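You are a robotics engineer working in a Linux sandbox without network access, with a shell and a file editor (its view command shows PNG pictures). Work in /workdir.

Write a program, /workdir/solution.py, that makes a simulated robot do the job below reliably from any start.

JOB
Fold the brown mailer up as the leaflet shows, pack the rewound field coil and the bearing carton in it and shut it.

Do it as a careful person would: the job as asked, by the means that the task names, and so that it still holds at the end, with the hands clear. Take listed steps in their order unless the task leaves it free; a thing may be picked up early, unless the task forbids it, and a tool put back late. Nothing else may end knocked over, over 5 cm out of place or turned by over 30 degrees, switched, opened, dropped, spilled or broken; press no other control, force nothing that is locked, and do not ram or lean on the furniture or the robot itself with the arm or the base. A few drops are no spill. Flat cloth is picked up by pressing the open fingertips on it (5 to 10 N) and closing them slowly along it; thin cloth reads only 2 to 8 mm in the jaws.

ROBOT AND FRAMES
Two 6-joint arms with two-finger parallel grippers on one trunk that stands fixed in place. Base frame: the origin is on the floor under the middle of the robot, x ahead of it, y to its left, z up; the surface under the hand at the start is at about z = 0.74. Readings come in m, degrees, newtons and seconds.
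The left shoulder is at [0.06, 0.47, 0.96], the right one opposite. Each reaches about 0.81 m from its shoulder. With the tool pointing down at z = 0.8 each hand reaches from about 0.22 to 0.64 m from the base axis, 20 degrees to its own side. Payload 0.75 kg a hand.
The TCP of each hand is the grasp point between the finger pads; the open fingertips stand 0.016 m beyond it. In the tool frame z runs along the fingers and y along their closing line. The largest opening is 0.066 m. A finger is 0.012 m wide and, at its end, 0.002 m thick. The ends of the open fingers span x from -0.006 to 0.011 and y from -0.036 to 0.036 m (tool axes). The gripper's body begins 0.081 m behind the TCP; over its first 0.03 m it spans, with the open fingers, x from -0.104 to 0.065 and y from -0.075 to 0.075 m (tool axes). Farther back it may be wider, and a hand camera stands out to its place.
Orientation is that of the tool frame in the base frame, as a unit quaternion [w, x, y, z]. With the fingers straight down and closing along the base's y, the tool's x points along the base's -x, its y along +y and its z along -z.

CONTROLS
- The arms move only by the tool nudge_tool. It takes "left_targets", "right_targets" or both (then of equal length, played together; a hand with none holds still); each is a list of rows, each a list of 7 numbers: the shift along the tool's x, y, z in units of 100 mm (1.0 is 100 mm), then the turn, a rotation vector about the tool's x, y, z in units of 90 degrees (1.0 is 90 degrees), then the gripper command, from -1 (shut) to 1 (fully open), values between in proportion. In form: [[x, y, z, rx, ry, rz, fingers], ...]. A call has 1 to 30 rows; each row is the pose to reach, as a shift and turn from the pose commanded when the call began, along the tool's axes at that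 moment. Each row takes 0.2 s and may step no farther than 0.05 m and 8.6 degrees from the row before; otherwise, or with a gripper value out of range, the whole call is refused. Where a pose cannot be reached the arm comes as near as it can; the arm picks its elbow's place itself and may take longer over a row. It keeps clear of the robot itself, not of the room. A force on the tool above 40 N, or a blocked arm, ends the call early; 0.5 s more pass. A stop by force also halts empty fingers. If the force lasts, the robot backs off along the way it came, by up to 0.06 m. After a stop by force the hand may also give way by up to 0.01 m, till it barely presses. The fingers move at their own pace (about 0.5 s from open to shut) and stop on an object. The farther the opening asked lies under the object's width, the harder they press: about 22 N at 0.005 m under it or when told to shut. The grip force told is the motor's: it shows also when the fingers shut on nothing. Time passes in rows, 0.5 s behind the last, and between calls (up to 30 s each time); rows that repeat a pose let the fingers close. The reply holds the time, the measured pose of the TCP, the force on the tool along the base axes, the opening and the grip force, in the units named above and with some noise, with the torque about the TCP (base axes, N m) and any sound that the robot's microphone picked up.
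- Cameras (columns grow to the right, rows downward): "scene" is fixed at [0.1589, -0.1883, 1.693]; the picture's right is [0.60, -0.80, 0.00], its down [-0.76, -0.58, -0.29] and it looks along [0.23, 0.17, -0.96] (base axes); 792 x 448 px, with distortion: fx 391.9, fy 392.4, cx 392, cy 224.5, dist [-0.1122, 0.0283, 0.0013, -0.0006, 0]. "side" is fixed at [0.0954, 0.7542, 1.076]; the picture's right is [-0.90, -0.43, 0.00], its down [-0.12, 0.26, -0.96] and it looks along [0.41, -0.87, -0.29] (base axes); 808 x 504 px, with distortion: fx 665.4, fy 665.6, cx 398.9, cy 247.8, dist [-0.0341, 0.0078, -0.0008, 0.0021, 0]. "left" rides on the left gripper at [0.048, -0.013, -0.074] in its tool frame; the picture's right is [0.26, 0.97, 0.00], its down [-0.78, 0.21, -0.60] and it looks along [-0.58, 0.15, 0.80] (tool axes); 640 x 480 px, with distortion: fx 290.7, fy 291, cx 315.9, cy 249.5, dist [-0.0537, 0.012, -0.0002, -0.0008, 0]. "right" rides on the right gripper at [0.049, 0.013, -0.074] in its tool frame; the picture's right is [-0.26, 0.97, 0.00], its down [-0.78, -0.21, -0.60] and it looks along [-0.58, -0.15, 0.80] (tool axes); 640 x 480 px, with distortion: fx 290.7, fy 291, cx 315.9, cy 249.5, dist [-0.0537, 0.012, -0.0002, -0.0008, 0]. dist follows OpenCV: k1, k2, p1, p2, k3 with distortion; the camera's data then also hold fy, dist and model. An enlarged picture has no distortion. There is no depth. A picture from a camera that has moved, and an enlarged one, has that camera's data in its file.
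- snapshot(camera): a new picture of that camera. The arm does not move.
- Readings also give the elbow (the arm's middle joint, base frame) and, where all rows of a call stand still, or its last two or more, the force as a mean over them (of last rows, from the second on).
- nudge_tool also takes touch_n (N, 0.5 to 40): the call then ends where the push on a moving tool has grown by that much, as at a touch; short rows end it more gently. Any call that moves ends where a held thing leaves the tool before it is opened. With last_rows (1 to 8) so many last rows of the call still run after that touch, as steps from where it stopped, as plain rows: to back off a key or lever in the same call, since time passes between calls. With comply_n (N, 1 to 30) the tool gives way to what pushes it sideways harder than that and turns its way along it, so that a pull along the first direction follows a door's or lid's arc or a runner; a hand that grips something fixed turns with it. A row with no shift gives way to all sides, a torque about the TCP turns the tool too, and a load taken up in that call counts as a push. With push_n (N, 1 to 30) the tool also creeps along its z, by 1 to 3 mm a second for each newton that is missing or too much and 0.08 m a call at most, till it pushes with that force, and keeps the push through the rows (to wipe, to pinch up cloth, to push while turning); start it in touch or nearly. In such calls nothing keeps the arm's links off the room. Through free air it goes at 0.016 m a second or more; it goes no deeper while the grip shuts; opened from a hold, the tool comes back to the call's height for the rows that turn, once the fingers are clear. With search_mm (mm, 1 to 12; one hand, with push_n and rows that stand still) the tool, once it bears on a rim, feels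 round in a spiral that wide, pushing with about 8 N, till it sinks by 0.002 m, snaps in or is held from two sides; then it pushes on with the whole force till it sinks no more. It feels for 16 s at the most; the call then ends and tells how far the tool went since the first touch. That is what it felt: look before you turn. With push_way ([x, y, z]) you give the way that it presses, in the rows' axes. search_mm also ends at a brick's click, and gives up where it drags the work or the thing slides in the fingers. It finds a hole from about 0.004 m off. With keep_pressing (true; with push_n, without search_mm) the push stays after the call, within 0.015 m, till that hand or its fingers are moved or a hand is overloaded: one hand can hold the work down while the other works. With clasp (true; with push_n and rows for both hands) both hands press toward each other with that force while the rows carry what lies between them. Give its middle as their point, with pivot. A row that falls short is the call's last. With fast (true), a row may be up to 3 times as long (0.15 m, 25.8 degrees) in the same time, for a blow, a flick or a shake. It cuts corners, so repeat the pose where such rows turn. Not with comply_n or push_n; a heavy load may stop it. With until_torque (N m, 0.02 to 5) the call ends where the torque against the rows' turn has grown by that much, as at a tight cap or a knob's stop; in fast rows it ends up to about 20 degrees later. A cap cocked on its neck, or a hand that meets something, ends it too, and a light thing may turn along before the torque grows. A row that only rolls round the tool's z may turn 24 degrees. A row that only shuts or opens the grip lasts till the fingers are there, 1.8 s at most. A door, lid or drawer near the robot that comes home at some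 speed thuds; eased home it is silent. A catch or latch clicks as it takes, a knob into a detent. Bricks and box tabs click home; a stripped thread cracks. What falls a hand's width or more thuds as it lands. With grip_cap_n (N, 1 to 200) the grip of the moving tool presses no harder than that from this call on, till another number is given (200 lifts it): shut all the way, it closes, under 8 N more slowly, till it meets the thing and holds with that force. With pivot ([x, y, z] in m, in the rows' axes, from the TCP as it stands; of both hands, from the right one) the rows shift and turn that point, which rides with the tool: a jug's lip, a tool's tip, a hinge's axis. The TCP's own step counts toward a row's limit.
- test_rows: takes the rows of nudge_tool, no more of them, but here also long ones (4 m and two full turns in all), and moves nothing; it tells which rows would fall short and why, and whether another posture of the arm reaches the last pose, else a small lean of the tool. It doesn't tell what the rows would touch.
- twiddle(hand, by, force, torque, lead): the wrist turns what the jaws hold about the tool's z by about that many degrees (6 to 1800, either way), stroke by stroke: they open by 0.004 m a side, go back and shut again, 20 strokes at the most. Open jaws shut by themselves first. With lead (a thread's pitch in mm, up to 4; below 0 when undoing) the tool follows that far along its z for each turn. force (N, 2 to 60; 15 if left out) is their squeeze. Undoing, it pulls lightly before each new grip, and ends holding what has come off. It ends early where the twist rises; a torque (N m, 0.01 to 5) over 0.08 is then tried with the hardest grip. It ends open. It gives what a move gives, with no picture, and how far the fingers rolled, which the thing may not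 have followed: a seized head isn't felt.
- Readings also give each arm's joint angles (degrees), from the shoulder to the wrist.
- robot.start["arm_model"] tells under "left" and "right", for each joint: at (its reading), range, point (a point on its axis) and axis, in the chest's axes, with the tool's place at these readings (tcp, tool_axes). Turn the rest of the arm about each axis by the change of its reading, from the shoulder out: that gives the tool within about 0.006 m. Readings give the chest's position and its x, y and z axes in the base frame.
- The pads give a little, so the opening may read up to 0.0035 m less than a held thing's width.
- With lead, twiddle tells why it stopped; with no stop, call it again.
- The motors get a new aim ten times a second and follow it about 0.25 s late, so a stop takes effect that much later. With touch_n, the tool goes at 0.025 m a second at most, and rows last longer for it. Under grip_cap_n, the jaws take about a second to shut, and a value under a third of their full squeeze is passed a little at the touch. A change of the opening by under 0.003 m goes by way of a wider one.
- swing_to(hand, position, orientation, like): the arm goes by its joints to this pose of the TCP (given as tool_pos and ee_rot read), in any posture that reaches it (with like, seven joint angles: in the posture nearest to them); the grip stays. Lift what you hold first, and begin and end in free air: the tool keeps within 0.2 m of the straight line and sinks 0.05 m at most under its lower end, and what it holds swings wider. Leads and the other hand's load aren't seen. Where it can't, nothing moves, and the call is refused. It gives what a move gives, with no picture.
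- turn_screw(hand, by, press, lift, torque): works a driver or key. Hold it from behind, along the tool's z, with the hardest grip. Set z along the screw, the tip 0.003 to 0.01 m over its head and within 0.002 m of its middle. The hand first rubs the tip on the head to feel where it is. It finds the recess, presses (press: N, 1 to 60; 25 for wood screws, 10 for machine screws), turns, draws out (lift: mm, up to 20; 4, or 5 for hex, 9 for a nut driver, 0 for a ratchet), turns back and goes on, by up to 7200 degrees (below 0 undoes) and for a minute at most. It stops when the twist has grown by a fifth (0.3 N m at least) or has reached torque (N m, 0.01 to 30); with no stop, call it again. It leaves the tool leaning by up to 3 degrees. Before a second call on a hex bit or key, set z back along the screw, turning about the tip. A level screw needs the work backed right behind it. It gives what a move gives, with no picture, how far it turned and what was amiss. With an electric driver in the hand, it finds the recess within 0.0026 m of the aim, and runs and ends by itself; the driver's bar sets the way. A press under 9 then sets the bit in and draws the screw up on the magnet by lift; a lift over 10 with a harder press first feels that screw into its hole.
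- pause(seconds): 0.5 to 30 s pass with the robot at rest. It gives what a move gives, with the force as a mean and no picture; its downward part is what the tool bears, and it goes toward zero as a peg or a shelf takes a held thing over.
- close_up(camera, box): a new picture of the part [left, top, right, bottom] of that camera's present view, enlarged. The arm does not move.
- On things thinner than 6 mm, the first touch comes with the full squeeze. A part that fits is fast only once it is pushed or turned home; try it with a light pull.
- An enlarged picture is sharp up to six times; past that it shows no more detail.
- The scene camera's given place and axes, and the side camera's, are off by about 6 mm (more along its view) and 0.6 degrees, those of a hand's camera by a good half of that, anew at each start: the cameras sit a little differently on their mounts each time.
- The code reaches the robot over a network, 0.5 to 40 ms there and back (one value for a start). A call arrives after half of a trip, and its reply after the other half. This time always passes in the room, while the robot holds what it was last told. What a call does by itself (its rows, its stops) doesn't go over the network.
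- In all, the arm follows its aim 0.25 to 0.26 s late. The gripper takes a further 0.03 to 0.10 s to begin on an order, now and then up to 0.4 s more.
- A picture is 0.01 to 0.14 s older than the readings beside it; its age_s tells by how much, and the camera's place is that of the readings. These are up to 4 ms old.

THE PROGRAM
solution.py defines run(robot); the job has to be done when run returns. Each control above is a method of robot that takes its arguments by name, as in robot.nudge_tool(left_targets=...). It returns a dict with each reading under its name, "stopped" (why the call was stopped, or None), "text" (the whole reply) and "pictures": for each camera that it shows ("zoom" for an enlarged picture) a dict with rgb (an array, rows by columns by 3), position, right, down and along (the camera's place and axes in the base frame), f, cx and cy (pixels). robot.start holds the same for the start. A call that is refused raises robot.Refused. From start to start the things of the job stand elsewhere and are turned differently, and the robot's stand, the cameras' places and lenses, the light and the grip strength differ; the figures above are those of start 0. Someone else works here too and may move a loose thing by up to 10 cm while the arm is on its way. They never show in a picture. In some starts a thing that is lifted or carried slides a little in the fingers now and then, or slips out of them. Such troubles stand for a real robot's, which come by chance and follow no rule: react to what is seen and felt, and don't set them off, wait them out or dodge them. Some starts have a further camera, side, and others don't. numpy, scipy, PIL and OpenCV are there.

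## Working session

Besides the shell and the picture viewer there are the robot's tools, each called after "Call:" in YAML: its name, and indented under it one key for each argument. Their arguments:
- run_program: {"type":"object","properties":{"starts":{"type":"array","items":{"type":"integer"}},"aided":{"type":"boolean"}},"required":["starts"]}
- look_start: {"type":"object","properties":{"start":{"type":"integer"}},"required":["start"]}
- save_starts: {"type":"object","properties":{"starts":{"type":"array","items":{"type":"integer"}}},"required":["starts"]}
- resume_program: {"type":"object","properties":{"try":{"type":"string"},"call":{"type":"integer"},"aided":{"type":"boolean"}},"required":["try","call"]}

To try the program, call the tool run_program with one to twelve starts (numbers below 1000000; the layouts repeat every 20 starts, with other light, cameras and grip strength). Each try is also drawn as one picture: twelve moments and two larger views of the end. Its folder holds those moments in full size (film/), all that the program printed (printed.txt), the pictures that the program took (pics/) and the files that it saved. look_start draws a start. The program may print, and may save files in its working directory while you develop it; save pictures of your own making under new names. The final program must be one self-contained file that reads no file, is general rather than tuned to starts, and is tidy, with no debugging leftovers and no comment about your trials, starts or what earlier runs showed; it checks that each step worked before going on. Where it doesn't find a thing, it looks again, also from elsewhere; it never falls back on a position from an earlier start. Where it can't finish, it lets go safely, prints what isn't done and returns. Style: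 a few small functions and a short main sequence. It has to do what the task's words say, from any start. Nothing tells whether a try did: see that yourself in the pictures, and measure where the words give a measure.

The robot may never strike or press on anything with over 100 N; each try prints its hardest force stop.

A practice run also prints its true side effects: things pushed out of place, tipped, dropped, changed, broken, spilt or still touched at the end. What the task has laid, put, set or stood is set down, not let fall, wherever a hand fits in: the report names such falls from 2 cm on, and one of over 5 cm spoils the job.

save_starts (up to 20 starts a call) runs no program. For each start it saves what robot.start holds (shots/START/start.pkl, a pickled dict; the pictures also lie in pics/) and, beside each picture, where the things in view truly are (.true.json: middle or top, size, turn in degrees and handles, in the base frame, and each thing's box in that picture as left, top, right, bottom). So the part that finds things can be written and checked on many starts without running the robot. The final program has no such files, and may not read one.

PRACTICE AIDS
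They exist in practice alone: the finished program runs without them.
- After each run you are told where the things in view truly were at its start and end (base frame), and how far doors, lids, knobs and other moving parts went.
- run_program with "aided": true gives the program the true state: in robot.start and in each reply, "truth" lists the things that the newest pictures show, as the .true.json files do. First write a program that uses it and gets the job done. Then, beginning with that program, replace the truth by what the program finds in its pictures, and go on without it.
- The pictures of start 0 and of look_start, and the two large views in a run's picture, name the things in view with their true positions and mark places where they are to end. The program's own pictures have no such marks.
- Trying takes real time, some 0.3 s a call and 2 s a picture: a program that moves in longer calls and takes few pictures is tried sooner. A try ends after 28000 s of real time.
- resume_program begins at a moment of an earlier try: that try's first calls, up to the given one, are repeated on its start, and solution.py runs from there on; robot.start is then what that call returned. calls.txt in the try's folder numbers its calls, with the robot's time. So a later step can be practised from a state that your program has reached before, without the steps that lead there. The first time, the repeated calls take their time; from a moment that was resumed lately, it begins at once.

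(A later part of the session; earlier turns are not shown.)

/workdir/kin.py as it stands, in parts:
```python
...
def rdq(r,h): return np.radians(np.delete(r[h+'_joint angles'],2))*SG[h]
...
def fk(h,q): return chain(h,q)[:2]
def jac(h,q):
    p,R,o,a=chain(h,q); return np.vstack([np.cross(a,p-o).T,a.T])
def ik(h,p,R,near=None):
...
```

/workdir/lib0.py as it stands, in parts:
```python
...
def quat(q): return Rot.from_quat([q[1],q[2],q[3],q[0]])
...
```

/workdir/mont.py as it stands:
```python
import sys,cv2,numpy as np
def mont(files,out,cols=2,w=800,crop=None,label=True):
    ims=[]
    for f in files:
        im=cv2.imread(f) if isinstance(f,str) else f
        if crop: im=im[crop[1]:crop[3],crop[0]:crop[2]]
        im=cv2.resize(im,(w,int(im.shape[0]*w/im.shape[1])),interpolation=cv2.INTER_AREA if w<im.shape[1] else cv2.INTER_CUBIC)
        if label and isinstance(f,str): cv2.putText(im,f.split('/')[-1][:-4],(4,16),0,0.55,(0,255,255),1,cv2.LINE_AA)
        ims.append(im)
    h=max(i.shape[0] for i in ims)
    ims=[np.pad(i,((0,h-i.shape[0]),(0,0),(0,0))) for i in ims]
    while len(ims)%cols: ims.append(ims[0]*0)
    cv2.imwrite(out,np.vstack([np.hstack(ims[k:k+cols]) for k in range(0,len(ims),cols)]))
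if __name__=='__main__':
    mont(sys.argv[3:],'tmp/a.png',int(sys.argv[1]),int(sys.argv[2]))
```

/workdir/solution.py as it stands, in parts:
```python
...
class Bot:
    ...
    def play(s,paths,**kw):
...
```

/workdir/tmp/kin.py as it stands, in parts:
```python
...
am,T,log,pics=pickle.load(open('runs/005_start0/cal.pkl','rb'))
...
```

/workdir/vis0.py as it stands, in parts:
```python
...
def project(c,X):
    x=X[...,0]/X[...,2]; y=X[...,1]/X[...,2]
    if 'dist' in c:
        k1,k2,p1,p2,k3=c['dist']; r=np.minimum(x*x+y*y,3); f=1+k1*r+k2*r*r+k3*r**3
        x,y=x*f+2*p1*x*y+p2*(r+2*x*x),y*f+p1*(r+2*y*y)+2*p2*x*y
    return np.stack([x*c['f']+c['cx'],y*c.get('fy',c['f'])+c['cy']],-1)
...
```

```bash
cd /workdir
python3 - <<'E'
import cv2,numpy as np
im=cv2.imread('runs/005_start0/pics/006_left.png')
im=(255*(im/255.)**0.5).astype('u1')
o=cv2.resize(im[150:480],None,fx=3,fy=3,interpolation=cv2.INTER_CUBIC)
cv2.imwrite('tmp/a.png',o)
E
```

```text
(no output)
```

View /workdir/tmp/a.png

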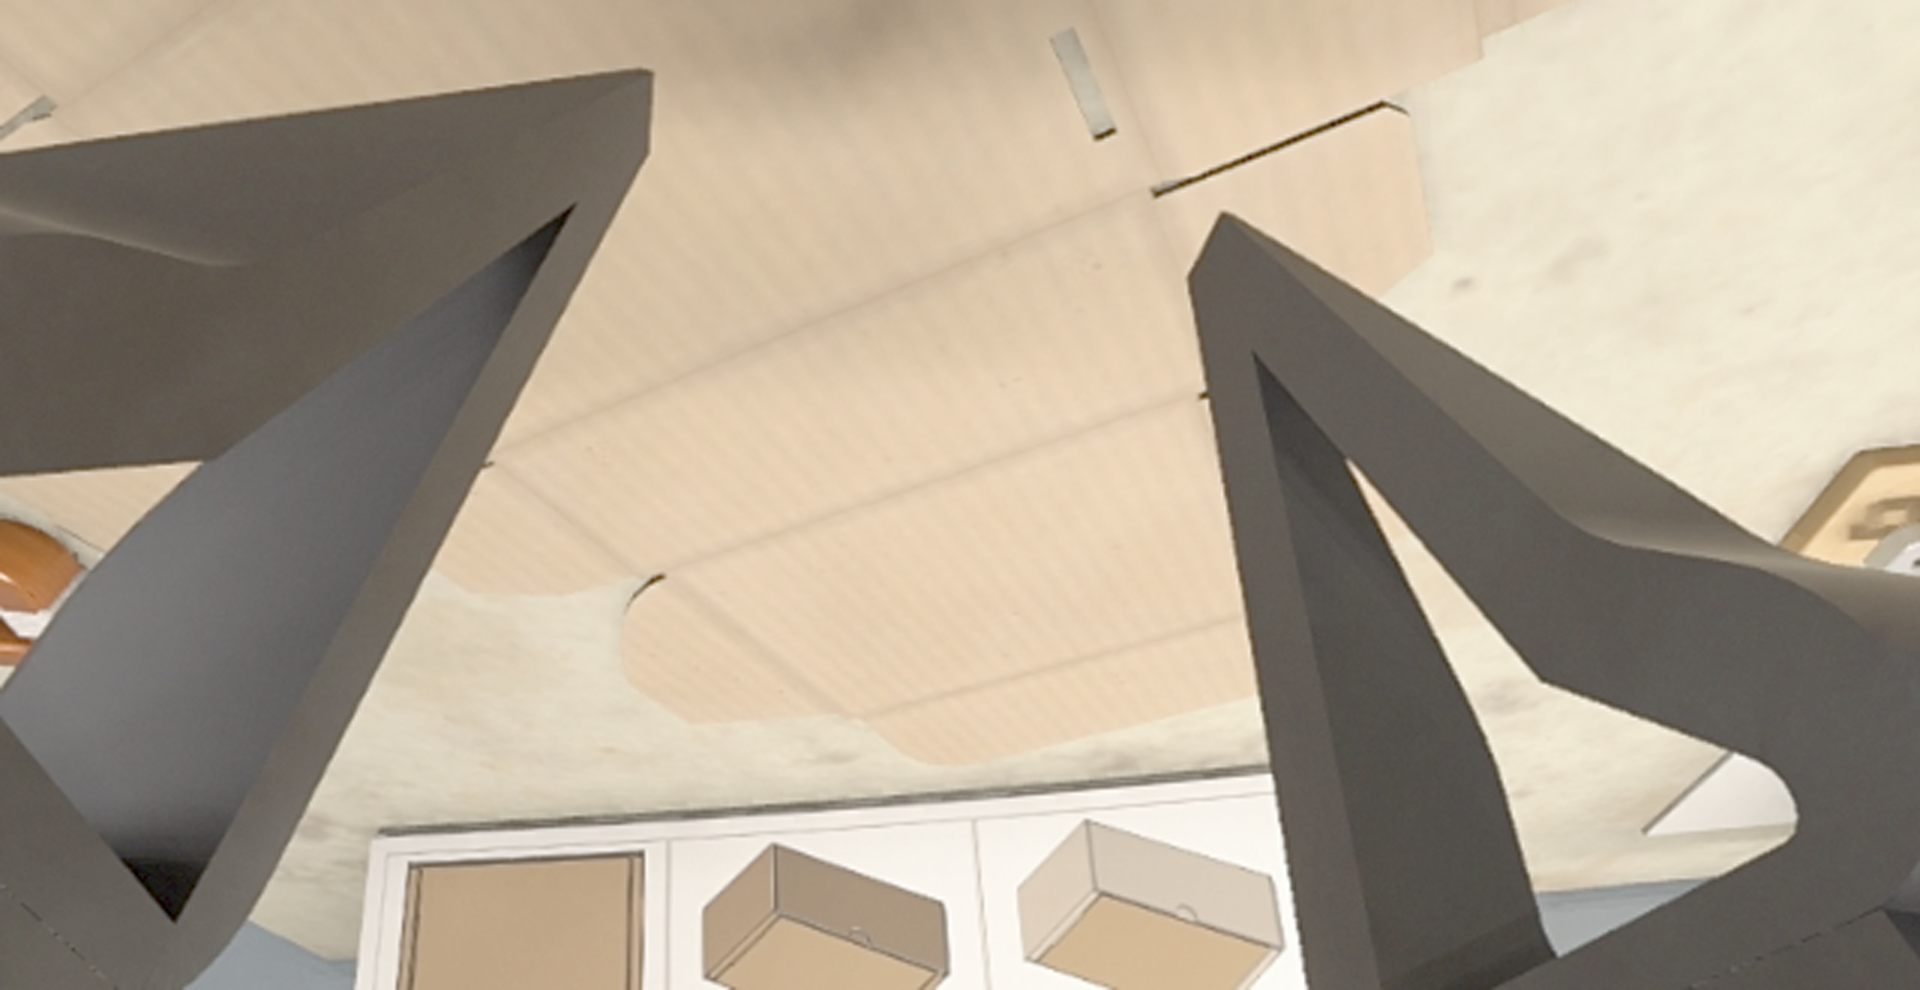

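```bash
cd /workdir; cat > tmp/fing.py <<'E'
import pickle,numpy as np,sys
sys.path.insert(0,'.')
from kin import *; from lib0 import quat; from vis0 import *
from scipy.optimize import least_squares
from scipy.sparse import lil_matrix
np.set_printoptions(precision=2,suppress=True,linewidth=190)
def pts(g,op):
    xa,xb,y0,z0,t,a1,a2,b1,b2=g; P=[];Q=[]
    for s in (1,-1):
        A=np.array([xa,op/2+y0,z0]);B=np.array([xb,op/2+y0,z0]);C=np.array([xb,op/2+y0+t,z0])
        for f in np.linspace(.2,.8,6): P.append((A+(B-A)*f)*[1,s,1]); Q.append((B-A)*[1,s,1]*s)
        for d in np.linspace(3,40,10): P.append((A+d*np.array([a1,a2,-1]))*[1,s,1]); Q.append(-np.array([a1,a2,-1])*[1,s,1]*s)
        for d in np.linspace(3,30,10): P.append((C+d*np.array([b1,b2,-1]))*[1,s,1]); Q.append(np.array([b1,b2,-1])*[1,s,1]*s)
    return np.array(P)/1000,np.array(Q)/np.linalg.norm(Q,axis=1)[:,None]/1000
D=[]
for i in range(20):
    s=pickle.load(open(f'shots/{i}/start.pkl','rb'))
    for h in ('left','right'):
        c=s['pictures'][h]; p,C=cam(c); R=quat(s[h+'_ee_rot']).as_matrix(); D.append(dict(c=c,p=R.T@(p-s[h+'_tool_pos']),C=R.T@C,op=s[h+'_opening']*1000,h=h,i=i))
for h in ('left','right'):
    print(h,np.mean([d['p'] for d in D if d['h']==h],0)*1000,np.std([d['p'] for d in D if d['h']==h],0)*1000,np.mean([d['C'] for d in D if d['h']==h],0).round(4).tolist(),np.mean([d['op'] for d in D if d['h']==h]))
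def view(d,m,P): return project(d['c'],(P-d['p']-m[:3]/1000)@(d['C']@Rot.from_rotvec(np.radians(m[3:])).as_matrix()))
g=np.array([-3,7,0,16,1.2,-.3,.09,.3,.44]); Ms=np.zeros((40,6))
for rng in (30,20,10,4,3):
    obs=[]
    for d,m in zip(D,Ms):
        P,Q=pts(g,65.9); x=view(d,m,P); t=view(d,m,P+Q)-x; n=np.stack([t[:,1],-t[:,0]],1); n/=np.linalg.norm(n,axis=1)[:,None]
        if d is D[0] and rng==30: print(x[[0,6,16]],n[[0,6,16]])
        n=-n
        f=np.log(cv2.GaussianBlur(d['c']['rgb'].astype('f4').mean(2),(0,0),0.6)+(20 if rng>5 else 300)); k=np.arange(-rng,rng+.1,.25)
        S=x[:,None]+n[:,None]*k[None,:,None]; sm=lambda S: map_coordinates(f,[S[...,1],S[...,0]],order=1,mode='nearest')
        G=sm(S+n[:,None])-sm(S-n[:,None]); j=G.argmax(1); obs.append((x+n*k[j][:,None],n,G.max(1)>0.05))
    def res(v):
        P,_=pts(v[:9],65.9); M=v[9:].reshape(40,6)
        return np.concatenate([np.r_[((view(d,m,P)-o[0])*o[1]).sum(1)*o[2],m/np.array([2.5]*3+[.25]*3)*0.5] for d,m,o in zip(D,M,obs)])
    sp=lil_matrix((58*40,249)); sp[:,:9]=1
    for i in range(40): sp[58*i:58*i+58,9+6*i:15+6*i]=1
    r=least_squares(res,np.r_[g,Ms.ravel()],jac_sparsity=sp,loss='cauchy',f_scale=max(rng/4,1),x_scale='jac',max_nfev=40); g=r.x[:9]; Ms=r.x[9:].reshape(40,6)
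    print(rng,np.round(g,3).tolist(),np.median(abs(r.fun)))
print(Ms[:8]); print(Ms.mean(0),Ms.std(0)); print(np.median(abs(r.fun.reshape(40,58)),1))
for k in (0,1): print(D[k]['C']@Ms[k,3:])
E
python3 tmp/fing.py
```

```text
left [ 48.36 -12.82 -73.47] [0.29 0.31 0.17] [[0.2564, -0.7759, -0.5764], [0.9666, 0.2058, 0.1529], [-0.0001, -0.5963, 0.8027]] 66.00500000000002
right [ 48.54  12.78 -73.08] [0.44 0.43 0.17] [[-0.2563, -0.7758, -0.5766], [0.9666, -0.2054, -0.1532], [0.0004, -0.5966, 0.8025]] 65.96
[[401.84 234.78]
 [401.12 245.81]
 [421.23 220.46]] [[-0.89 -0.46]
 [-0.98  0.22]
 [ 0.4  -0.91]]
30 [4.134, 6.689, 0.463, 17.412, 5.052, -0.244, -0.003, 0.247, 0.5] 0.527231606119462
20 [6.856, 6.656, 0.756, 17.835, 3.428, -0.209, -0.02, 0.246, 0.514] 0.6392907645951056
10 [7.159, 6.714, 0.721, 18.119, 3.434, -0.2, -0.021, 0.238, 0.471] 0.20210272182003708
4 [7.16, 6.714, 0.721, 18.119, 3.433, -0.2, -0.021, 0.238, 0.47] 0.0
3 [7.16, 6.714, 0.721, 18.119, 3.433, -0.2, -0.021, 0.238, 0.47] 0.0
[[-1.94 -3.34 -2.92 -1.2   0.15 -1.67]
 [-1.6  -1.88  6.85  0.34 -0.09  2.82]
 [11.49 -8.21 -3.18  0.08 -0.15 -2.08]
 [10.22 -1.46  4.68  0.7  -0.26 -2.95]
 [-4.63  1.17  2.01 -0.3  -0.07 -0.2 ]
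 [-9.79  1.01  7.82 -1.05 -0.43 -0.91]
 [-6.05  2.46 -2.49 -0.09  0.14 -5.29]
 [-2.2  -1.21  4.85 -0.27 -0.11  1.1 ]]
[-1.44  1.71 -2.94 -0.55  0.26  0.19] [4.4  3.84 9.25 0.97 0.77 3.35]
[0. 0. 0. 0. 0. 0. 0. 0. 0. 0. 0. 0. 0. 0. 0. 0. 0. 0. 0. 0. 0. 0. 0. 0. 0. 0. 0. 0. 0. 0. 0. 0. 0. 0. 0. 0. 0. 0. 0. 0.]
[ 0.54 -1.38 -1.43]
[-1.64 -0.1   2.32]
```

```bash
cd /workdir; sed -i '/^        n=-n$/d' tmp/fing.py; sed -i 's/G.max(1)>0.05/G.max(1)>0.02/' tmp/fing.py; python3 tmp/fing.py | tail -19
```

```text
 [ 0.4  -0.91]]
30 [-1.875, 7.14, 0.039, 15.31, 2.864, -0.304, 0.069, 0.239, 0.311] 0.6134027346642901
20 [-1.637, 7.133, -0.096, 15.185, 3.116, -0.29, 0.064, 0.236, 0.333] 0.5164326847065019
10 [-1.787, 7.157, -0.083, 15.138, 3.265, -0.288, 0.065, 0.239, 0.336] 0.3683781956724079
4 [-2.052, 7.227, -0.087, 15.109, 3.343, -0.299, 0.072, 0.24, 0.331] 0.2390168774898232
3 [-2.08, 7.246, -0.079, 15.129, 3.251, -0.309, 0.076, 0.241, 0.327] 0.2143812660465568
[[ 1.63  1.12  0.17  0.08  0.32 -0.29]
 [ 5.01 -0.06 -0.25  0.6  -0.11 -0.24]
 [-9.12  1.82  5.01 -0.38  0.41 -0.13]
 [-4.91  1.    0.47 -1.15  0.15  0.13]
 [ 1.6   1.27 -4.39 -0.02  0.52 -0.2 ]
 [ 1.5   0.17 -1.58  0.22  0.18  0.09]
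 [-2.41  0.   -2.56 -0.85 -0.31 -0.05]
 [-0.18 -1.32 -0.4  -0.3  -1.05  0.13]]
[-0.37  0.47 -0.55 -0.3  -0.02  0.02] [2.89 1.31 3.63 0.39 0.56 0.31]
[0.23 0.26 0.28 0.23 0.25 0.21 0.18 0.26 0.22 0.25 0.29 0.22 0.18 0.24 0.2  0.22 0.13 0.17 0.17 0.2  0.17 0.27 0.17 0.22 0.2  0.2  0.24 0.16 0.21 0.25 0.17 0.23 0.22 0.2  0.32 0.28 0.25
 0.21 0.21 0.13]
[-0.06  0.1  -0.42]
[ 0.07  0.64 -0.12]
```

```bash
cd /workdir; cat > tmp/cal2.py <<'E'
import pickle,numpy as np,sys
sys.path.insert(0,'.')
from kin import *; from lib0 import quat
from scipy.spatial.transform import Rotation as Rot
from scipy.optimize import least_squares
np.set_printoptions(precision=2,suppress=True,linewidth=190)
am,T,log,pics=pickle.load(open('runs/005_start0/cal.pkl','rb'))
D=pickle.load(open('tmp/pnp.pkl','rb'))
for H in ('left','right'):
    O=[]
    for h,k,q,p,C,pt,Ct,n,e,cov in D:
        if h!=H or n<100: continue
        tp,R=fk(h,q); O.append((q,R.T@(p-tp),R.T@C,pt,Ct))
    mp=np.mean([o[1] for o in O],0); mC=Rot.from_matrix([o[2] for o in O]).mean().as_matrix()
    def res(x):
        r=[]
        for q,_,_,pt,Ct in O:
            tp,R=fk(H,q+np.radians(x[:6])); r.append(np.r_[(tp+R@(mp+x[6:9]/1000)-pt)*1000,Rot.from_matrix(R@mC@Rot.from_rotvec(np.radians(x[9:])).as_matrix()@Ct.T).as_rotvec()*200])
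        return np.r_[np.ravel(r),x[9:]/0.3*0.5]
    r=least_squares(res,np.zeros(12)); print(H,mp*1000,r.x,r.fun[:-3].reshape(-1,6).std(0))
E
python3 tmp/cal2.py
cat > ctl.py <<'E'
import pickle
from scipy.spatial.transform import Rotation as Rot
def quat(q): return Rot.from_quat([q[1],q[2],q[3],q[0]]).as_matrix()
def rv(R): return Rot.from_matrix(R).as_rotvec()
def ev(w): return Rot.from_rotvec(w).as_matrix()
D=np.radians
DOWN=np.diag([-1.,1,-1])
def frame(z,y):
    z=np.array(z,float); z/=np.linalg.norm(z); y=np.array(y,float); y-=z*(y@z); y/=np.linalg.norm(y)
    return np.stack([np.cross(y,z),y,z],1)
LIM=D(np.array([[-175,175],[-104,70],[2,178],[-175,175],[-105,126],[-175,175]]))
class Arm:
    def __init__(s,h,r):
        s.h=h; s.off=np.zeros(6); s.band=D(np.array([.15,.8,.55,.3,.2,.25])); s.bias=np.zeros(6); s.op=66.; s.side=np.zeros(6); s.read(r); s.sync()
    def read(s,r):
        s.rp=np.array(r[s.h+'_tool_pos']); s.rR=quat(r[s.h+'_ee_rot']); q=rdq(r,s.h)
        s.q=q+np.linalg.lstsq(np.vstack([jac(s.h,q)*np.array([1e4]*3+[1e3]*3)[:,None],np.eye(6)*2e3]),np.r_[(s.rp-fk(s.h,q)[0])*1e4,rv(s.rR@fk(s.h,q)[1].T)*1e3,np.zeros(6)],rcond=None)[0]
        s.F=np.array(r[s.h+'_contact_force']); s.opening=r[s.h+'_opening']*1000
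    def sync(s): s.cmd=s.q.copy(); s.des=s.q.copy()
    def pose(s): return fk(s.h,s.q+s.off)
    def aim(s): return fk(s.h,s.des+s.off)
class Bot:
    def __init__(s,robot):
        s.r=robot; s.last=robot.start; s.L=Arm('left',s.last); s.R=Arm('right',s.last); s.log=[]; s.truth={}; s.take(s.last)
    def take(s,r):
        s.last=r; s.L.read(r); s.R.read(r)
        for t in r.get('truth',[]): s.truth[t['name']]=t
        s.log.append(dict({k:v for k,v in r.items() if k not in('pictures',)},cmd={a.h:(a.cmd.copy(),a.des.copy(),a.side.copy(),a.q.copy()) for a in (s.L,s.R)}))
    def run(s,paths,learn=False,hold=0,**kw):
        """paths: arm -> list of (p,R,opening mm), one per row"""
        n=max(len(P) for P in paths.values()); seq={}
        for a,P in paths.items():
            P=list(P)+[P[-1]]*(n-len(P)+hold); q=a.des; play=a.q.copy(); side=a.side.copy(); seq[a]=[]
            for p,R,g in P:
                q=ik(a.h,p,R,q+a.off)-a.off
                if (q<LIM[:,0]).any() or (q>LIM[:,1]).any(): print('LIMIT',a.h,np.degrees(q).round())
                d=q-play; mv=np.abs(d)>D(0.04); side[mv]=np.sign(d[mv]); play[mv]=q[mv]
                seq[a].append((q,side.copy(),q-a.bias+side*a.band,g))
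        rows=[]; prev={a:a.cmd for a in seq}
        for k in range(n+hold):
            m=1
            for a in seq:
                (p0,R0),(p1,R1)=fk(a.h,prev[a]),fk(a.h,seq[a][k][2]); m=max(m,int(np.ceil(np.linalg.norm(p1-p0)/0.048)),int(np.ceil(np.linalg.norm(rv(R0.T@R1))/D(8.3))))
            for j in range(1,m+1): rows.append({a:(*seq[a][k][:2],prev[a]+(seq[a][k][2]-prev[a])*j/m,seq[a][k][3]) for a in seq})
            prev={a:seq[a][k][2] for a in seq}
        start={a:a.q.copy() for a in seq}
        for i in range(0,len(rows),30):
            arg={}
            for a in seq:
                p0,R0=fk(a.h,a.cmd); T=[]
                for row in rows[i:i+30]:
                    a.des,a.side,a.cmd,a.op=row[a]; p,R=fk(a.h,a.cmd); T.append([*map(float,R0.T@(p-p0)*10),*map(float,rv(R0.T@R)/(np.pi/2)),float(np.clip(a.op/33-1,-1,1))])
                arg[a.h+'_targets']=T
            s.take(s.r.nudge_tool(**arg,**kw))
            odd=[k for k in s.last if 'hand' in k]
            if s.last['stopped'] or odd:
                print('STOP',s.last['stopped'],[(k,s.last[k]) for k in odd])
                for a in seq: a.sync()
                return False
        if learn:
            for a in seq:
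                mv=(np.abs(a.q-start[a])>D(0.1))|((a.des-a.q)*a.side>0); e=(a.q-a.des)*mv
                a.bias+=e*0.6; a.band=np.clip(a.band-e*a.side*0.3,0.001,0.03)
        return True
    def line(s,a,p,R=None,g=None,step=0.03,turn=7,start=None):
        p0,R0=start or a.aim(); R=R0 if R is None else R; w=rv(R0.T@R); g=a.op if g is None else g
        n=max(1,int(np.ceil(np.linalg.norm(p-p0)/step)),int(np.ceil(np.linalg.norm(w)/D(turn))))
        return [(p0+(p-p0)*k/n,R0@ev(w*k/n),g) for k in range(1,n+1)]
    def go(s,a,p,R=None,g=None,step=0.03,learn=True,hold=1,**kw): return s.run({a:s.line(a,np.array(p),R,g,step)},learn=learn,hold=hold,**kw)
    def settle(s,a,tol=0.0006,n=4):
        for k in range(n):
            p,R=a.aim()
            if np.linalg.norm(a.pose()[0]-p)<tol: break
            s.run({a:[(p,R,a.op)]},learn=True,hold=1)
    def pic(s,cam):
        r=s.r.snapshot(camera=cam)
        for t in r.get('truth',[]): s.truth[t['name']]=t
        return r['pictures'][cam]
    def zoom(s,cam,P,r):
        c=s.r.start['pictures'][cam]; X=np.array(P)-c['position']; z=X@c['along']; x=X@c['right']/z*c['f']+c['cx']; y=X@c['down']/z*c['f']+c['cy']; k=r*c['f']/z
        H,W=c['rgb'].shape[:2]; r=s.r.close_up(camera=cam,box=[int(max(0,x-k*W/H)),int(max(0,y-k)),int(min(W,x+k*W/H)),int(min(H,y+k))])
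        for t in r.get('truth',[]): s.truth[t['name']]=t
        return r['pictures']['zoom']
SHORT={'front wall':'F','back wall':'B','left front ear':'lfe','right front ear':'rfe','left back ear':'lbe','right back ear':'rbe','left outer wall':'lo','left wall top':'lt','left inner wall':'li','right outer wall':'ro','right wall top':'rt','right inner wall':'ri','lid':'lid','left lid wing':'lw','right lid wing':'rw','tuck flap':'tk'}
def state(b):
    T={t['name']:t for t in b.last.get('truth',[])}; m=T.get('brown mailer',{})
    return f"{m.get('centre')} y{m.get('yaw')} t{m.get('tilt')} "+' '.join(f"{v}={T['brown mailer '+k]['now']:.0f}" for k,v in SHORT.items() if 'brown mailer '+k in T and abs(T['brown mailer '+k]['now'])>0.5)
def show(b,a,tag=''):
    print(f"{tag} t{b.last['t']} e{np.round(b.M.T@(a.pose()[0]-a.aim()[0])*1000,1)} F{np.round(b.M.T@a.F)} op{a.opening:.1f}",state(b))
def tipat(b,uvz,R,op,f=0):
    """TCP so that the tip of finger f (+1,-1,0) is at uvz (mm, mailer frame)"""
    return b.o+b.M@np.array(uvz)/1000-R@np.array([2.5,f*op/2,15.3])/1000
E
cat > mk.sh <<'E'
#!/bin/bash
cd /workdir; cat kin.py ctl.py $@ > solution.py; python3 -m py_compile solution.py
E
chmod +x mk.sh
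```

```text
left [ 48.6  -12.68 -73.68] [-1.6   0.51 -0.66  3.6  -0.21  1.78  2.55  1.36  0.97 -0.01 -0.22 -0.16] [0.55 0.71 0.55 0.39 0.5  0.29]
right [ 48.28  13.25 -73.35] [-0.11 -0.13  0.37  0.46 -0.49 -2.74  6.41  0.82  0.79 -0.29 -0.25 -0.18] [0.82 0.57 0.76 0.5  0.6  0.27]
```

```bash
cd /workdir; cat > e0.py <<'E'
def setup(robot):
    np.set_printoptions(precision=1,suppress=True,linewidth=190)
    b=Bot(robot); b.L.off=D([-1.6,0.51,-0.66,3.6,-0.21,1.78]); b.R.off=D([-0.11,-0.13,0.37,0.46,-0.49,-2.74])
    b.M=rz(np.arctan2(0.22+0.144,0.282-0.417)-np.pi/2); b.o=np.array([0.3494,0.0378,0.74])
    return b
def tool(b,z,y): return b.M@frame(z,y)
def W(b,uvz): return b.o+b.M@np.array(uvz)/1000
def run(robot):
    b=setup(robot)
    try: exp(b)
    finally: pickle.dump(b.log,open('log.pkl','wb'))
E
cat > e1.py <<'E'
def exp(b):
    L,R=b.L,b.R
    b.run({L:b.line(L,np.array([0.3,0.38,1.0]),DOWN),R:b.line(R,np.array([0.3,-0.35,1.0]),DOWN,0)},learn=True,hold=1)
    b.pic('scene')
    Rr=tool(b,[0,0,-1],[0,1,0])
    b.go(R,tipat(b,[0,-40,60],Rr,0),Rr,0); b.settle(R); show(b,R,'R above')
    for z in (20,10,5,3,1,-1,-4):
        b.go(R,tipat(b,[0,-40,z],Rr,0),learn=z>6); show(b,R,f'R {z}')
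    t=D(50); Rl=tool(b,[0,-np.sin(t),-np.cos(t)],[0,1,0])
    b.go(L,tipat(b,[0,240,60],Rl,30,1),Rl,30); b.settle(L); show(b,L,'L above')
    for v,z in ((240,10),(240,4),(240,2),(240,0),(240,-2),(234,-2),(228,-2),(225,-2),(222,-2),(219,-2),(216,-2),(216,3),(216,8),(216,14)):
        b.go(L,tipat(b,[0,v,z],Rl,30,1),learn=z>3 and v==240,step=0.004); show(b,L,f'L {v} {z}')
        if v<=225: b.pic('left'); b.pic('scene')
E
./mk.sh e0.py e1.py
```

```text
(no output)
```

Call:
run_program:
  starts: [0]
  aided: true

```text
start 0: the program ran to its end; ended at 41 s after 47 calls; force stops 2, the hardest at 47 N; side effects: pk mailer is still touched; picture: runs/006_start0/film.png
truly, at the start (base frame, m): brown mailer middle [0.349, 0.038, 0.741], turned -70.0 degrees; rewound field coil middle [0.471, -0.202, 0.748], turned -18.0 degrees; brown mailer inside top [0.353, 0.039, 0.743], turned -70.0 degrees; bearing carton middle [0.356, -0.248, 0.748], turned -115.0 degrees; brown mailer right inner wall middle [0.417, -0.144, 0.741], turned to 0.0 degrees (shut 90.0, open 0.0); brown mailer right wall top middle [0.405, -0.112, 0.741], turned to 0.0 degrees (shut 90.0, open 0.0); brown mailer right front ear middle [0.308, -0.1, 0.741], turned to -0.0 degrees (shut 90.0, open 0.0); brown mailer right outer wall middle [0.393, -0.08, 0.741], turned to -0.0 degrees (shut 90.0, open 0.0); brown mailer left outer wall middle [0.306, 0.155, 0.741], turned to -0.0 degrees (shut 90.0, open 0.0); brown mailer left back ear middle [0.391, 0.176, 0.741], turned to 0.0 degrees (shut 90.0, open 0.0); brown mailer left wall top middle [0.294, 0.188, 0.741], turned to 0.0 degrees (shut 90.0, open 0.0); brown mailer back wall middle [0.432, 0.068, 0.741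], turned to -0.0 degrees (shut 90.0, open 0.0); brown mailer left front ear middle [0.228, 0.115, 0.741], turned to -0.0 degrees (shut 90.0, open 0.0); brown mailer front wall middle [0.267, 0.007, 0.741], turned to 0.0 degrees (shut 90.0, open 0.0); brown mailer left inner wall middle [0.282, 0.22, 0.741], turned to 0.0 degrees (shut 90.0, open 0.0); brown mailer right back ear middle [0.47, -0.04, 0.741], turned to 0.0 degrees (shut 90.0, open 0.0)
truly, at the end (base frame, m): brown mailer middle [0.352, 0.035, 0.741], turned -69.0 degrees; rewound field coil middle [0.471, -0.202, 0.748], turned -18.0 degrees; brown mailer inside top [0.356, 0.036, 0.743], turned -69.0 degrees; bearing carton middle [0.356, -0.248, 0.748], turned -115.0 degrees; brown mailer left inner wall middle [0.283, 0.216, 0.743], turned to 0.1 degrees (shut 90.0, open 0.0); brown mailer left wall top middle [0.295, 0.184, 0.742], turned to 0.1 degrees (shut 90.0, open 0.0); brown mailer right outer wall middle [0.397, -0.082, 0.742], turned to 0.0 degrees (shut 90.0, open 0.0); brown mailer back wall middle [0.435, 0.066, 0.741], turned to -0.0 degrees (shut 90.0, open 0.0); brown mailer front wall middle [0.27, 0.004, 0.742], turned to 0.1 degrees (shut 90.0, open 0.0); brown mailer left outer wall middle [0.308, 0.152, 0.742], turned to 0.7 degrees (shut 90.0, open 0.0); red link plug middle [0.31, 0.349, 0.762], turned -90.0 degrees; brown mailer right back ear middle [0.474, -0.042, 0.742], turned to 0.0 degrees (shut 90.0, open 0.0); brown mailer right front ear middle [0.312, -0.103, 0.742], turned to 0.0 degrees (shut 90.0, open 0.0); brown mailer right wall top middle [0.409, -0.114, 0.742], turned to -0.0 degrees (shut 90.0, open 0.0); brown mailer left front ear middle [0.23, 0.112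, 0.742], turned to -0.0 degrees (shut 90.0, open 0.0); yellow pilot lamp middle [0.37, 0.351, 0.763], turned -90.0 degrees
truly, parts that move: brown mailer right inner wall turns from 90 (shut) to 0 (open) degrees: 0 at the start, 0 to 0 on the way, -0 at the end; brown mailer right wall top turns from 90 (shut) to 0 (open) degrees: 0 at the start, 0 to 0 on the way, -0 at the end; brown mailer right front ear turns from 90 (shut) to 0 (open) degrees: -0 at the start, -0 to -0 on the way, 0 at the end; brown mailer right outer wall turns from 90 (shut) to 0 (open) degrees: -0 at the start, -0 to 0.1 on the way, 0 at the end; brown mailer left outer wall turns from 90 (shut) to 0 (open) degrees: -0 at the start, -0 to 0.7 on the way, 0.7 at the end; brown mailer left back ear turns from 90 (shut) to 0 (open) degrees: 0 at the start, 0 to 0 on the way, 0 at the end; brown mailer left wall top turns from 90 (shut) to 0 (open) degrees: 0 at the start, 0 to 0.1 on the way, 0.1 at the end; brown mailer back wall turns from 90 (shut) to 0 (open) degrees: -0 at the start, -0 to -0 on the way, -0 at the end
 0.5 0.7] F[-2. -2.  3.] op0.1 [0.349, 0.038, 0.741] y-70.0 t0 
R 10 t12.2 e[ 0.4 -0.2  1.1] F[1. 3. 2.] op0.1 [0.349, 0.038, 0.741] y-70.0 t0 
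R 5 t13.1 e[0.7 1.7 1.2] F[-7. -5.  3.] op0.1 [0.349, 0.038, 0.741] y-70.0 t0 
R 3 t14.0 e[0.1 1.3 0.8] F[7. 5. 8.] op0.1 [0.349, 0.038, 0.741] y-70.0 t0 
R 1 t15.0 e[-0.   1.3  2.7] F[ 4.  3. 10.] op0.1 [0.349, 0.038, 0.741] y-70.0 t0 
R -1 t15.9 e[0.2 1.4 4.7] F[ 2.  1. 12.] op0.1 [0.349, 0.038, 0.741] y-70.0 t0 
R -4 t16.8 e[0.5 1.5 7.7] F[-2. -0. 14.] op0.1 [0.349, 0.038, 0.741] y-70.0 t0 
L above t23.0 e[-0.   0.9 -0.6] F[ 5. -2. -9.] op30.0 [0.35, 0.038, 0.741] y-70.0 t0 
L 240 10 t26.3 e[-0.2 -2.   2.6] F[-1.  2.  6.] op30.0 [0.35, 0.038, 0.741] y-70.0 t0 
L 240 4 t27.4 e[ 0.7 -0.2 -0.3] F[-2.  1.  7.] op30.0 [0.35, 0.038, 0.741] y-70.0 t0 
L 240 2 t28.4 e[-0.8 -0.5  0.3] F[-4.  1.  6.] op29.9 [0.35, 0.038, 0.741] y-70.0 t0 
L 240 0 t29.3 e[-0.6 -0.4  1.9] F[-2.  7. 15.] op29.3 [0.35, 0.038, 0.741] y-70.0 t0 
L 240 -2 t30.2 e[ 0.  -0.7  3.5] F[-0. 13. 24.] op28.3 [0.35, 0.038, 0.741] y-70.0 t0 
L 234 -2 t31.4 e[1.2 1.7 4.1] F[-5.  6. -3.] op29.4 [0.35, 0.038, 0.741] y-70.0 t0 
L 228 -2 t32.6 e[ 1.2 -1.8  4.6] F[-2.  4.  3.] op30.0 [0.35, 0.038, 0.741] y-70.0 t0 
L 225 -2 t33.5 e[1.  0.6 3.6] F[-1. 15. 26.] op28.1 [0.35, 0.038, 0.741] y-70.0 t0 
L 222 -2 t34.5 e[1.1 3.5 3.3] F[-6. 19. 24.] op27.8 [0.35, 0.038, 0.741] y-70.0 t0 
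STOP stopped in row 2 (left hand): the force on the tool passed its limit at 41 N (the readings are from after the stop); the commanded pose is now the measured one [('stopped in row 2 (left hand)', 'the force on the tool passed its limit at 41 N (the readings are from after the stop); the commanded pose is now the measured one')]
L 219 -2 t35.8 e[0. 0. 0.] F[-0.  3.  6.] op30.3 [0.35, 0.038, 0.741] y-70.0 t0 
STOP stopped in row 4 (left hand): the force on the tool passed its limit at 47 N (the readings are from after the stop); the commanded pose is now the measured one [('stopped in row 4 (left hand)', 'the force on the tool passed its limit at 47 N (the readings are from after the stop); the commanded pose is now the measured one')]
L 216 -2 t37.3 e[0. 0. 0.] F[1. 2. 6.] op30.4 [0.352, 0.037, 0.741] y-70.0 t0 
L 216 3 t38.5 e[ 0.8  6.1 -0.5] F[-1.  6. -4.] op30.3 [0.352, 0.036, 0.741] y-69.0 t0 
L 216 8 t39.7 e[-0.8  6.3 -3. ] F[  2.  -1. -10.] op30.3 [0.352, 0.035, 0.741] y-69.0 t0 lo=1
L 216 14 t40.9 e[-4.   6.8 -3.7] F[ -0.  -1. -10.] op30.3 [0.352, 0.035, 0.741] y-69.0 t0 lo=1
```

```bash
cd /workdir; ls runs/006_start0/pics/*_left.png; python3 mont.py 3 600 $(ls runs/006_start0/pics/*_left.png | tail -6) $(ls runs/006_start0/pics/*_scene.png | tail -1) runs/006_start0/film/11*.png
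```

```text
runs/006_start0/pics/000_left.png
runs/006_start0/pics/033_left.png
runs/006_start0/pics/036_left.png
runs/006_start0/pics/039_left.png
runs/006_start0/pics/042_left.png
runs/006_start0/pics/045_left.png
runs/006_start0/pics/048_left.png
runs/006_start0/pics/051_left.png
```

View /workdir/tmp/a.png

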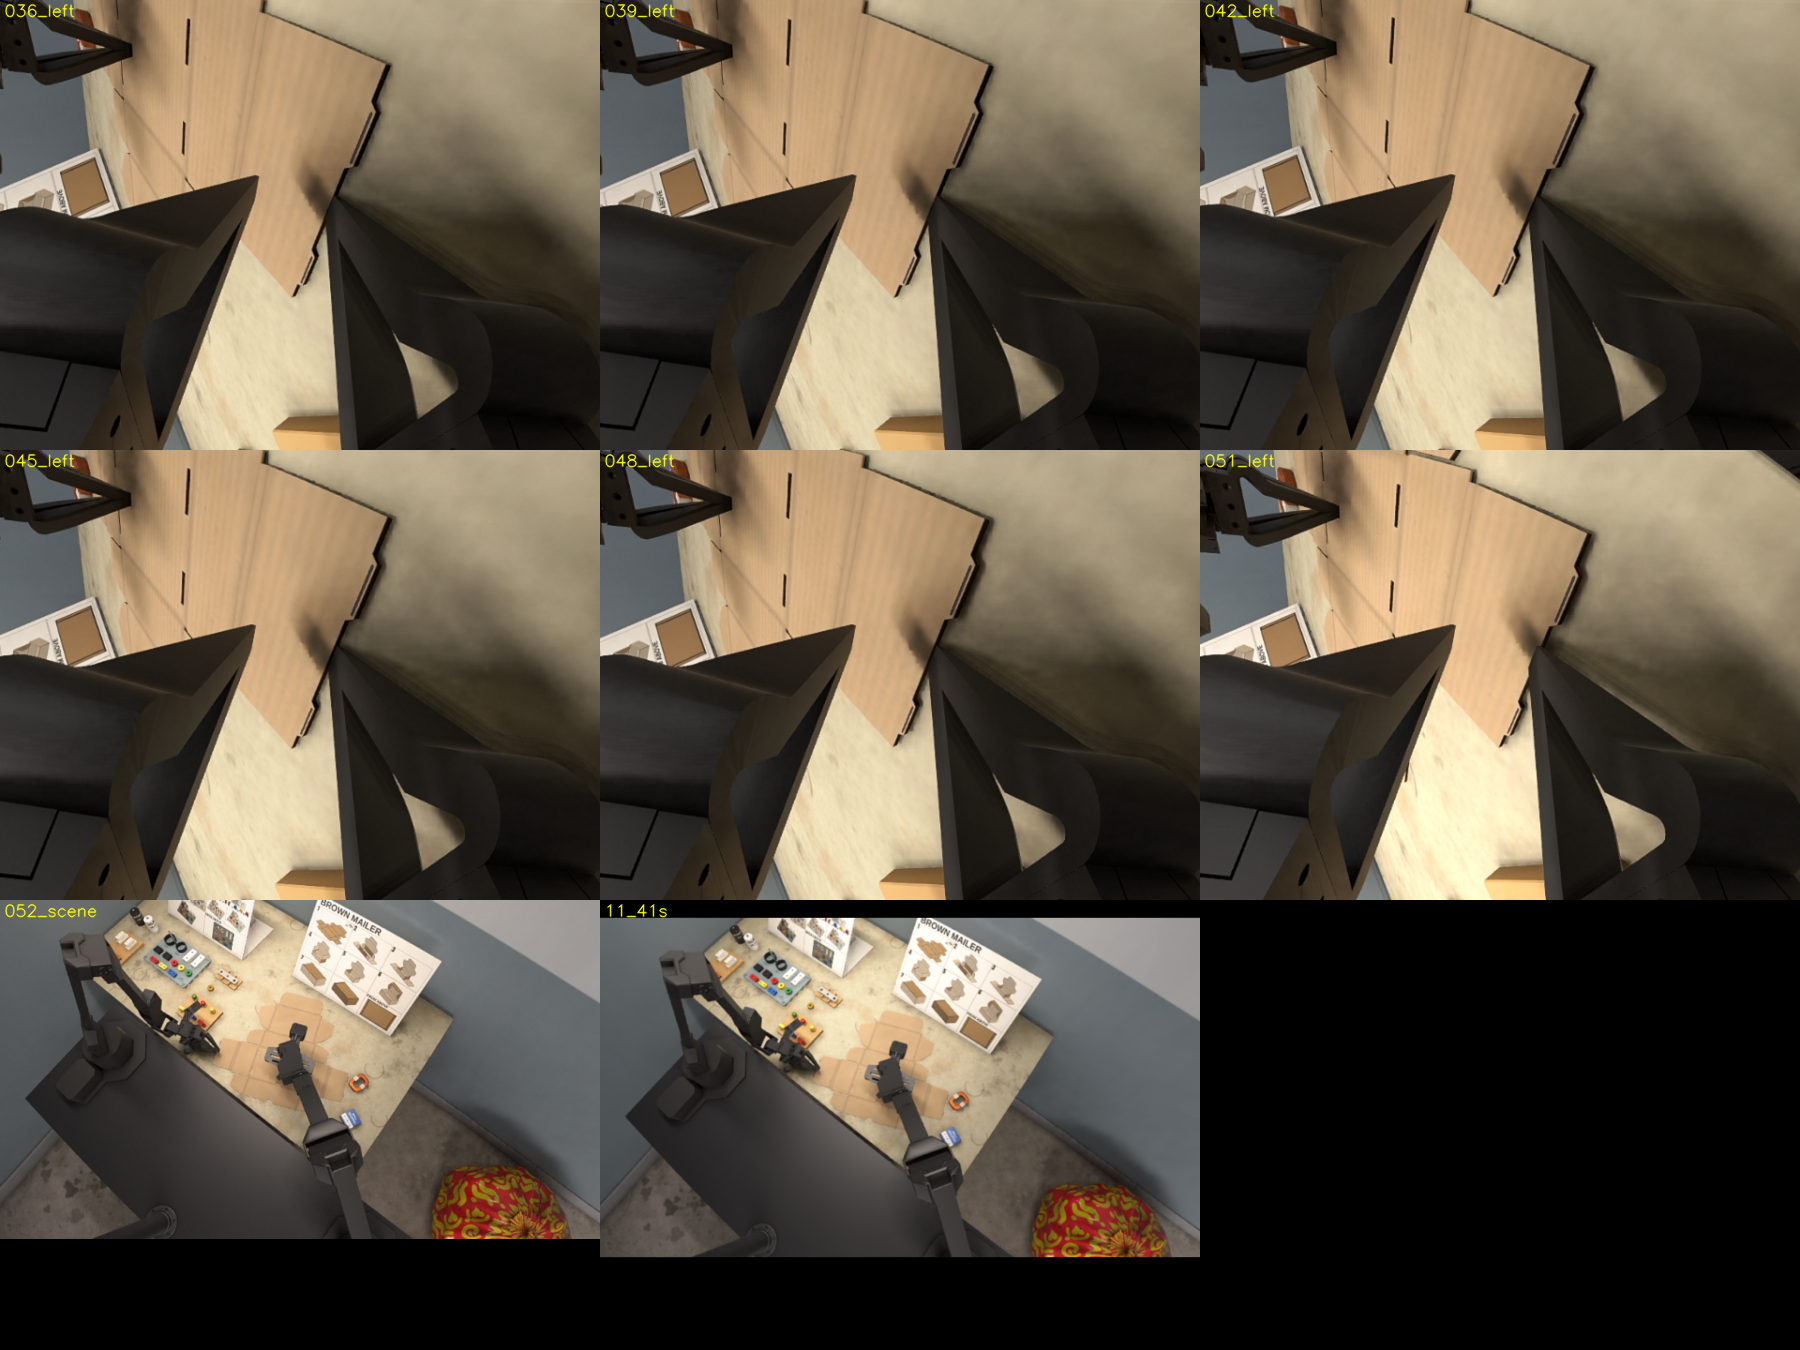

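```bash
cd /workdir; cat > e1.py <<'E'
def exp(b):
    L,R=b.L,b.R
    b.run({L:b.line(L,np.array([0.3,0.38,1.0]),DOWN),R:b.line(R,np.array([0.3,-0.35,1.0]),DOWN,66)},learn=True,hold=1)
    b.pic('scene')
    Rr=tool(b,[0,0,-1],[1,0,0])
    b.go(R,tipat(b,[0,-60,30],Rr,0),Rr,66); b.settle(R)
    b.go(R,tipat(b,[0,-60,8],Rr,0),step=0.01); b.settle(R)
    b.go(R,tipat(b,[0,-60,-6],Rr,0),learn=False,step=0.01); show(b,R,'R')
    t=D(40); Rl=tool(b,[0,-np.sin(t),-np.cos(t)],[0,1,0]); g=30
    b.go(L,tipat(b,[0,238,30],Rl,g,1),Rl,g); b.settle(L)
    b.go(L,tipat(b,[0,236,5],Rl,g,1),step=0.01); b.settle(L); show(b,L,'L above')
    for v,z in ((230,1),(226,1),(224,1),(222,1)):
        b.go(L,tipat(b,[0,v,z],Rl,g,1),learn=False,step=0.003); show(b,L,f'L {v} {z}')
    for th in (2,4,8,12,16,20,25,30,35,40,45,50,55,60):
        r=128.5; b.go(L,tipat(b,[0,93.3+r*np.cos(D(th)),1+r*np.sin(D(th))],Rl,g,1),learn=False,step=0.004); show(b,L,f'L {th}')
        if th in (8,30,60): b.zoom('side',W(b,[0,100,50]),0.13)
    b.go(L,L.aim()[0]+b.M@[0,0.05,0.03]); show(b,L,'off')
    for k in range(3): b.take(b.r.pause(seconds=3)); show(b,L,'wait')
    b.zoom('side',W(b,[0,100,50]),0.13)
E
./mk.sh e0.py e1.py; cat > last.sh <<'E'
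#!/bin/bash
cd /workdir; ls -d runs/* | sort -V | tail -${1:-1}
E
chmod +x last.sh
```

```text
(no output)
```

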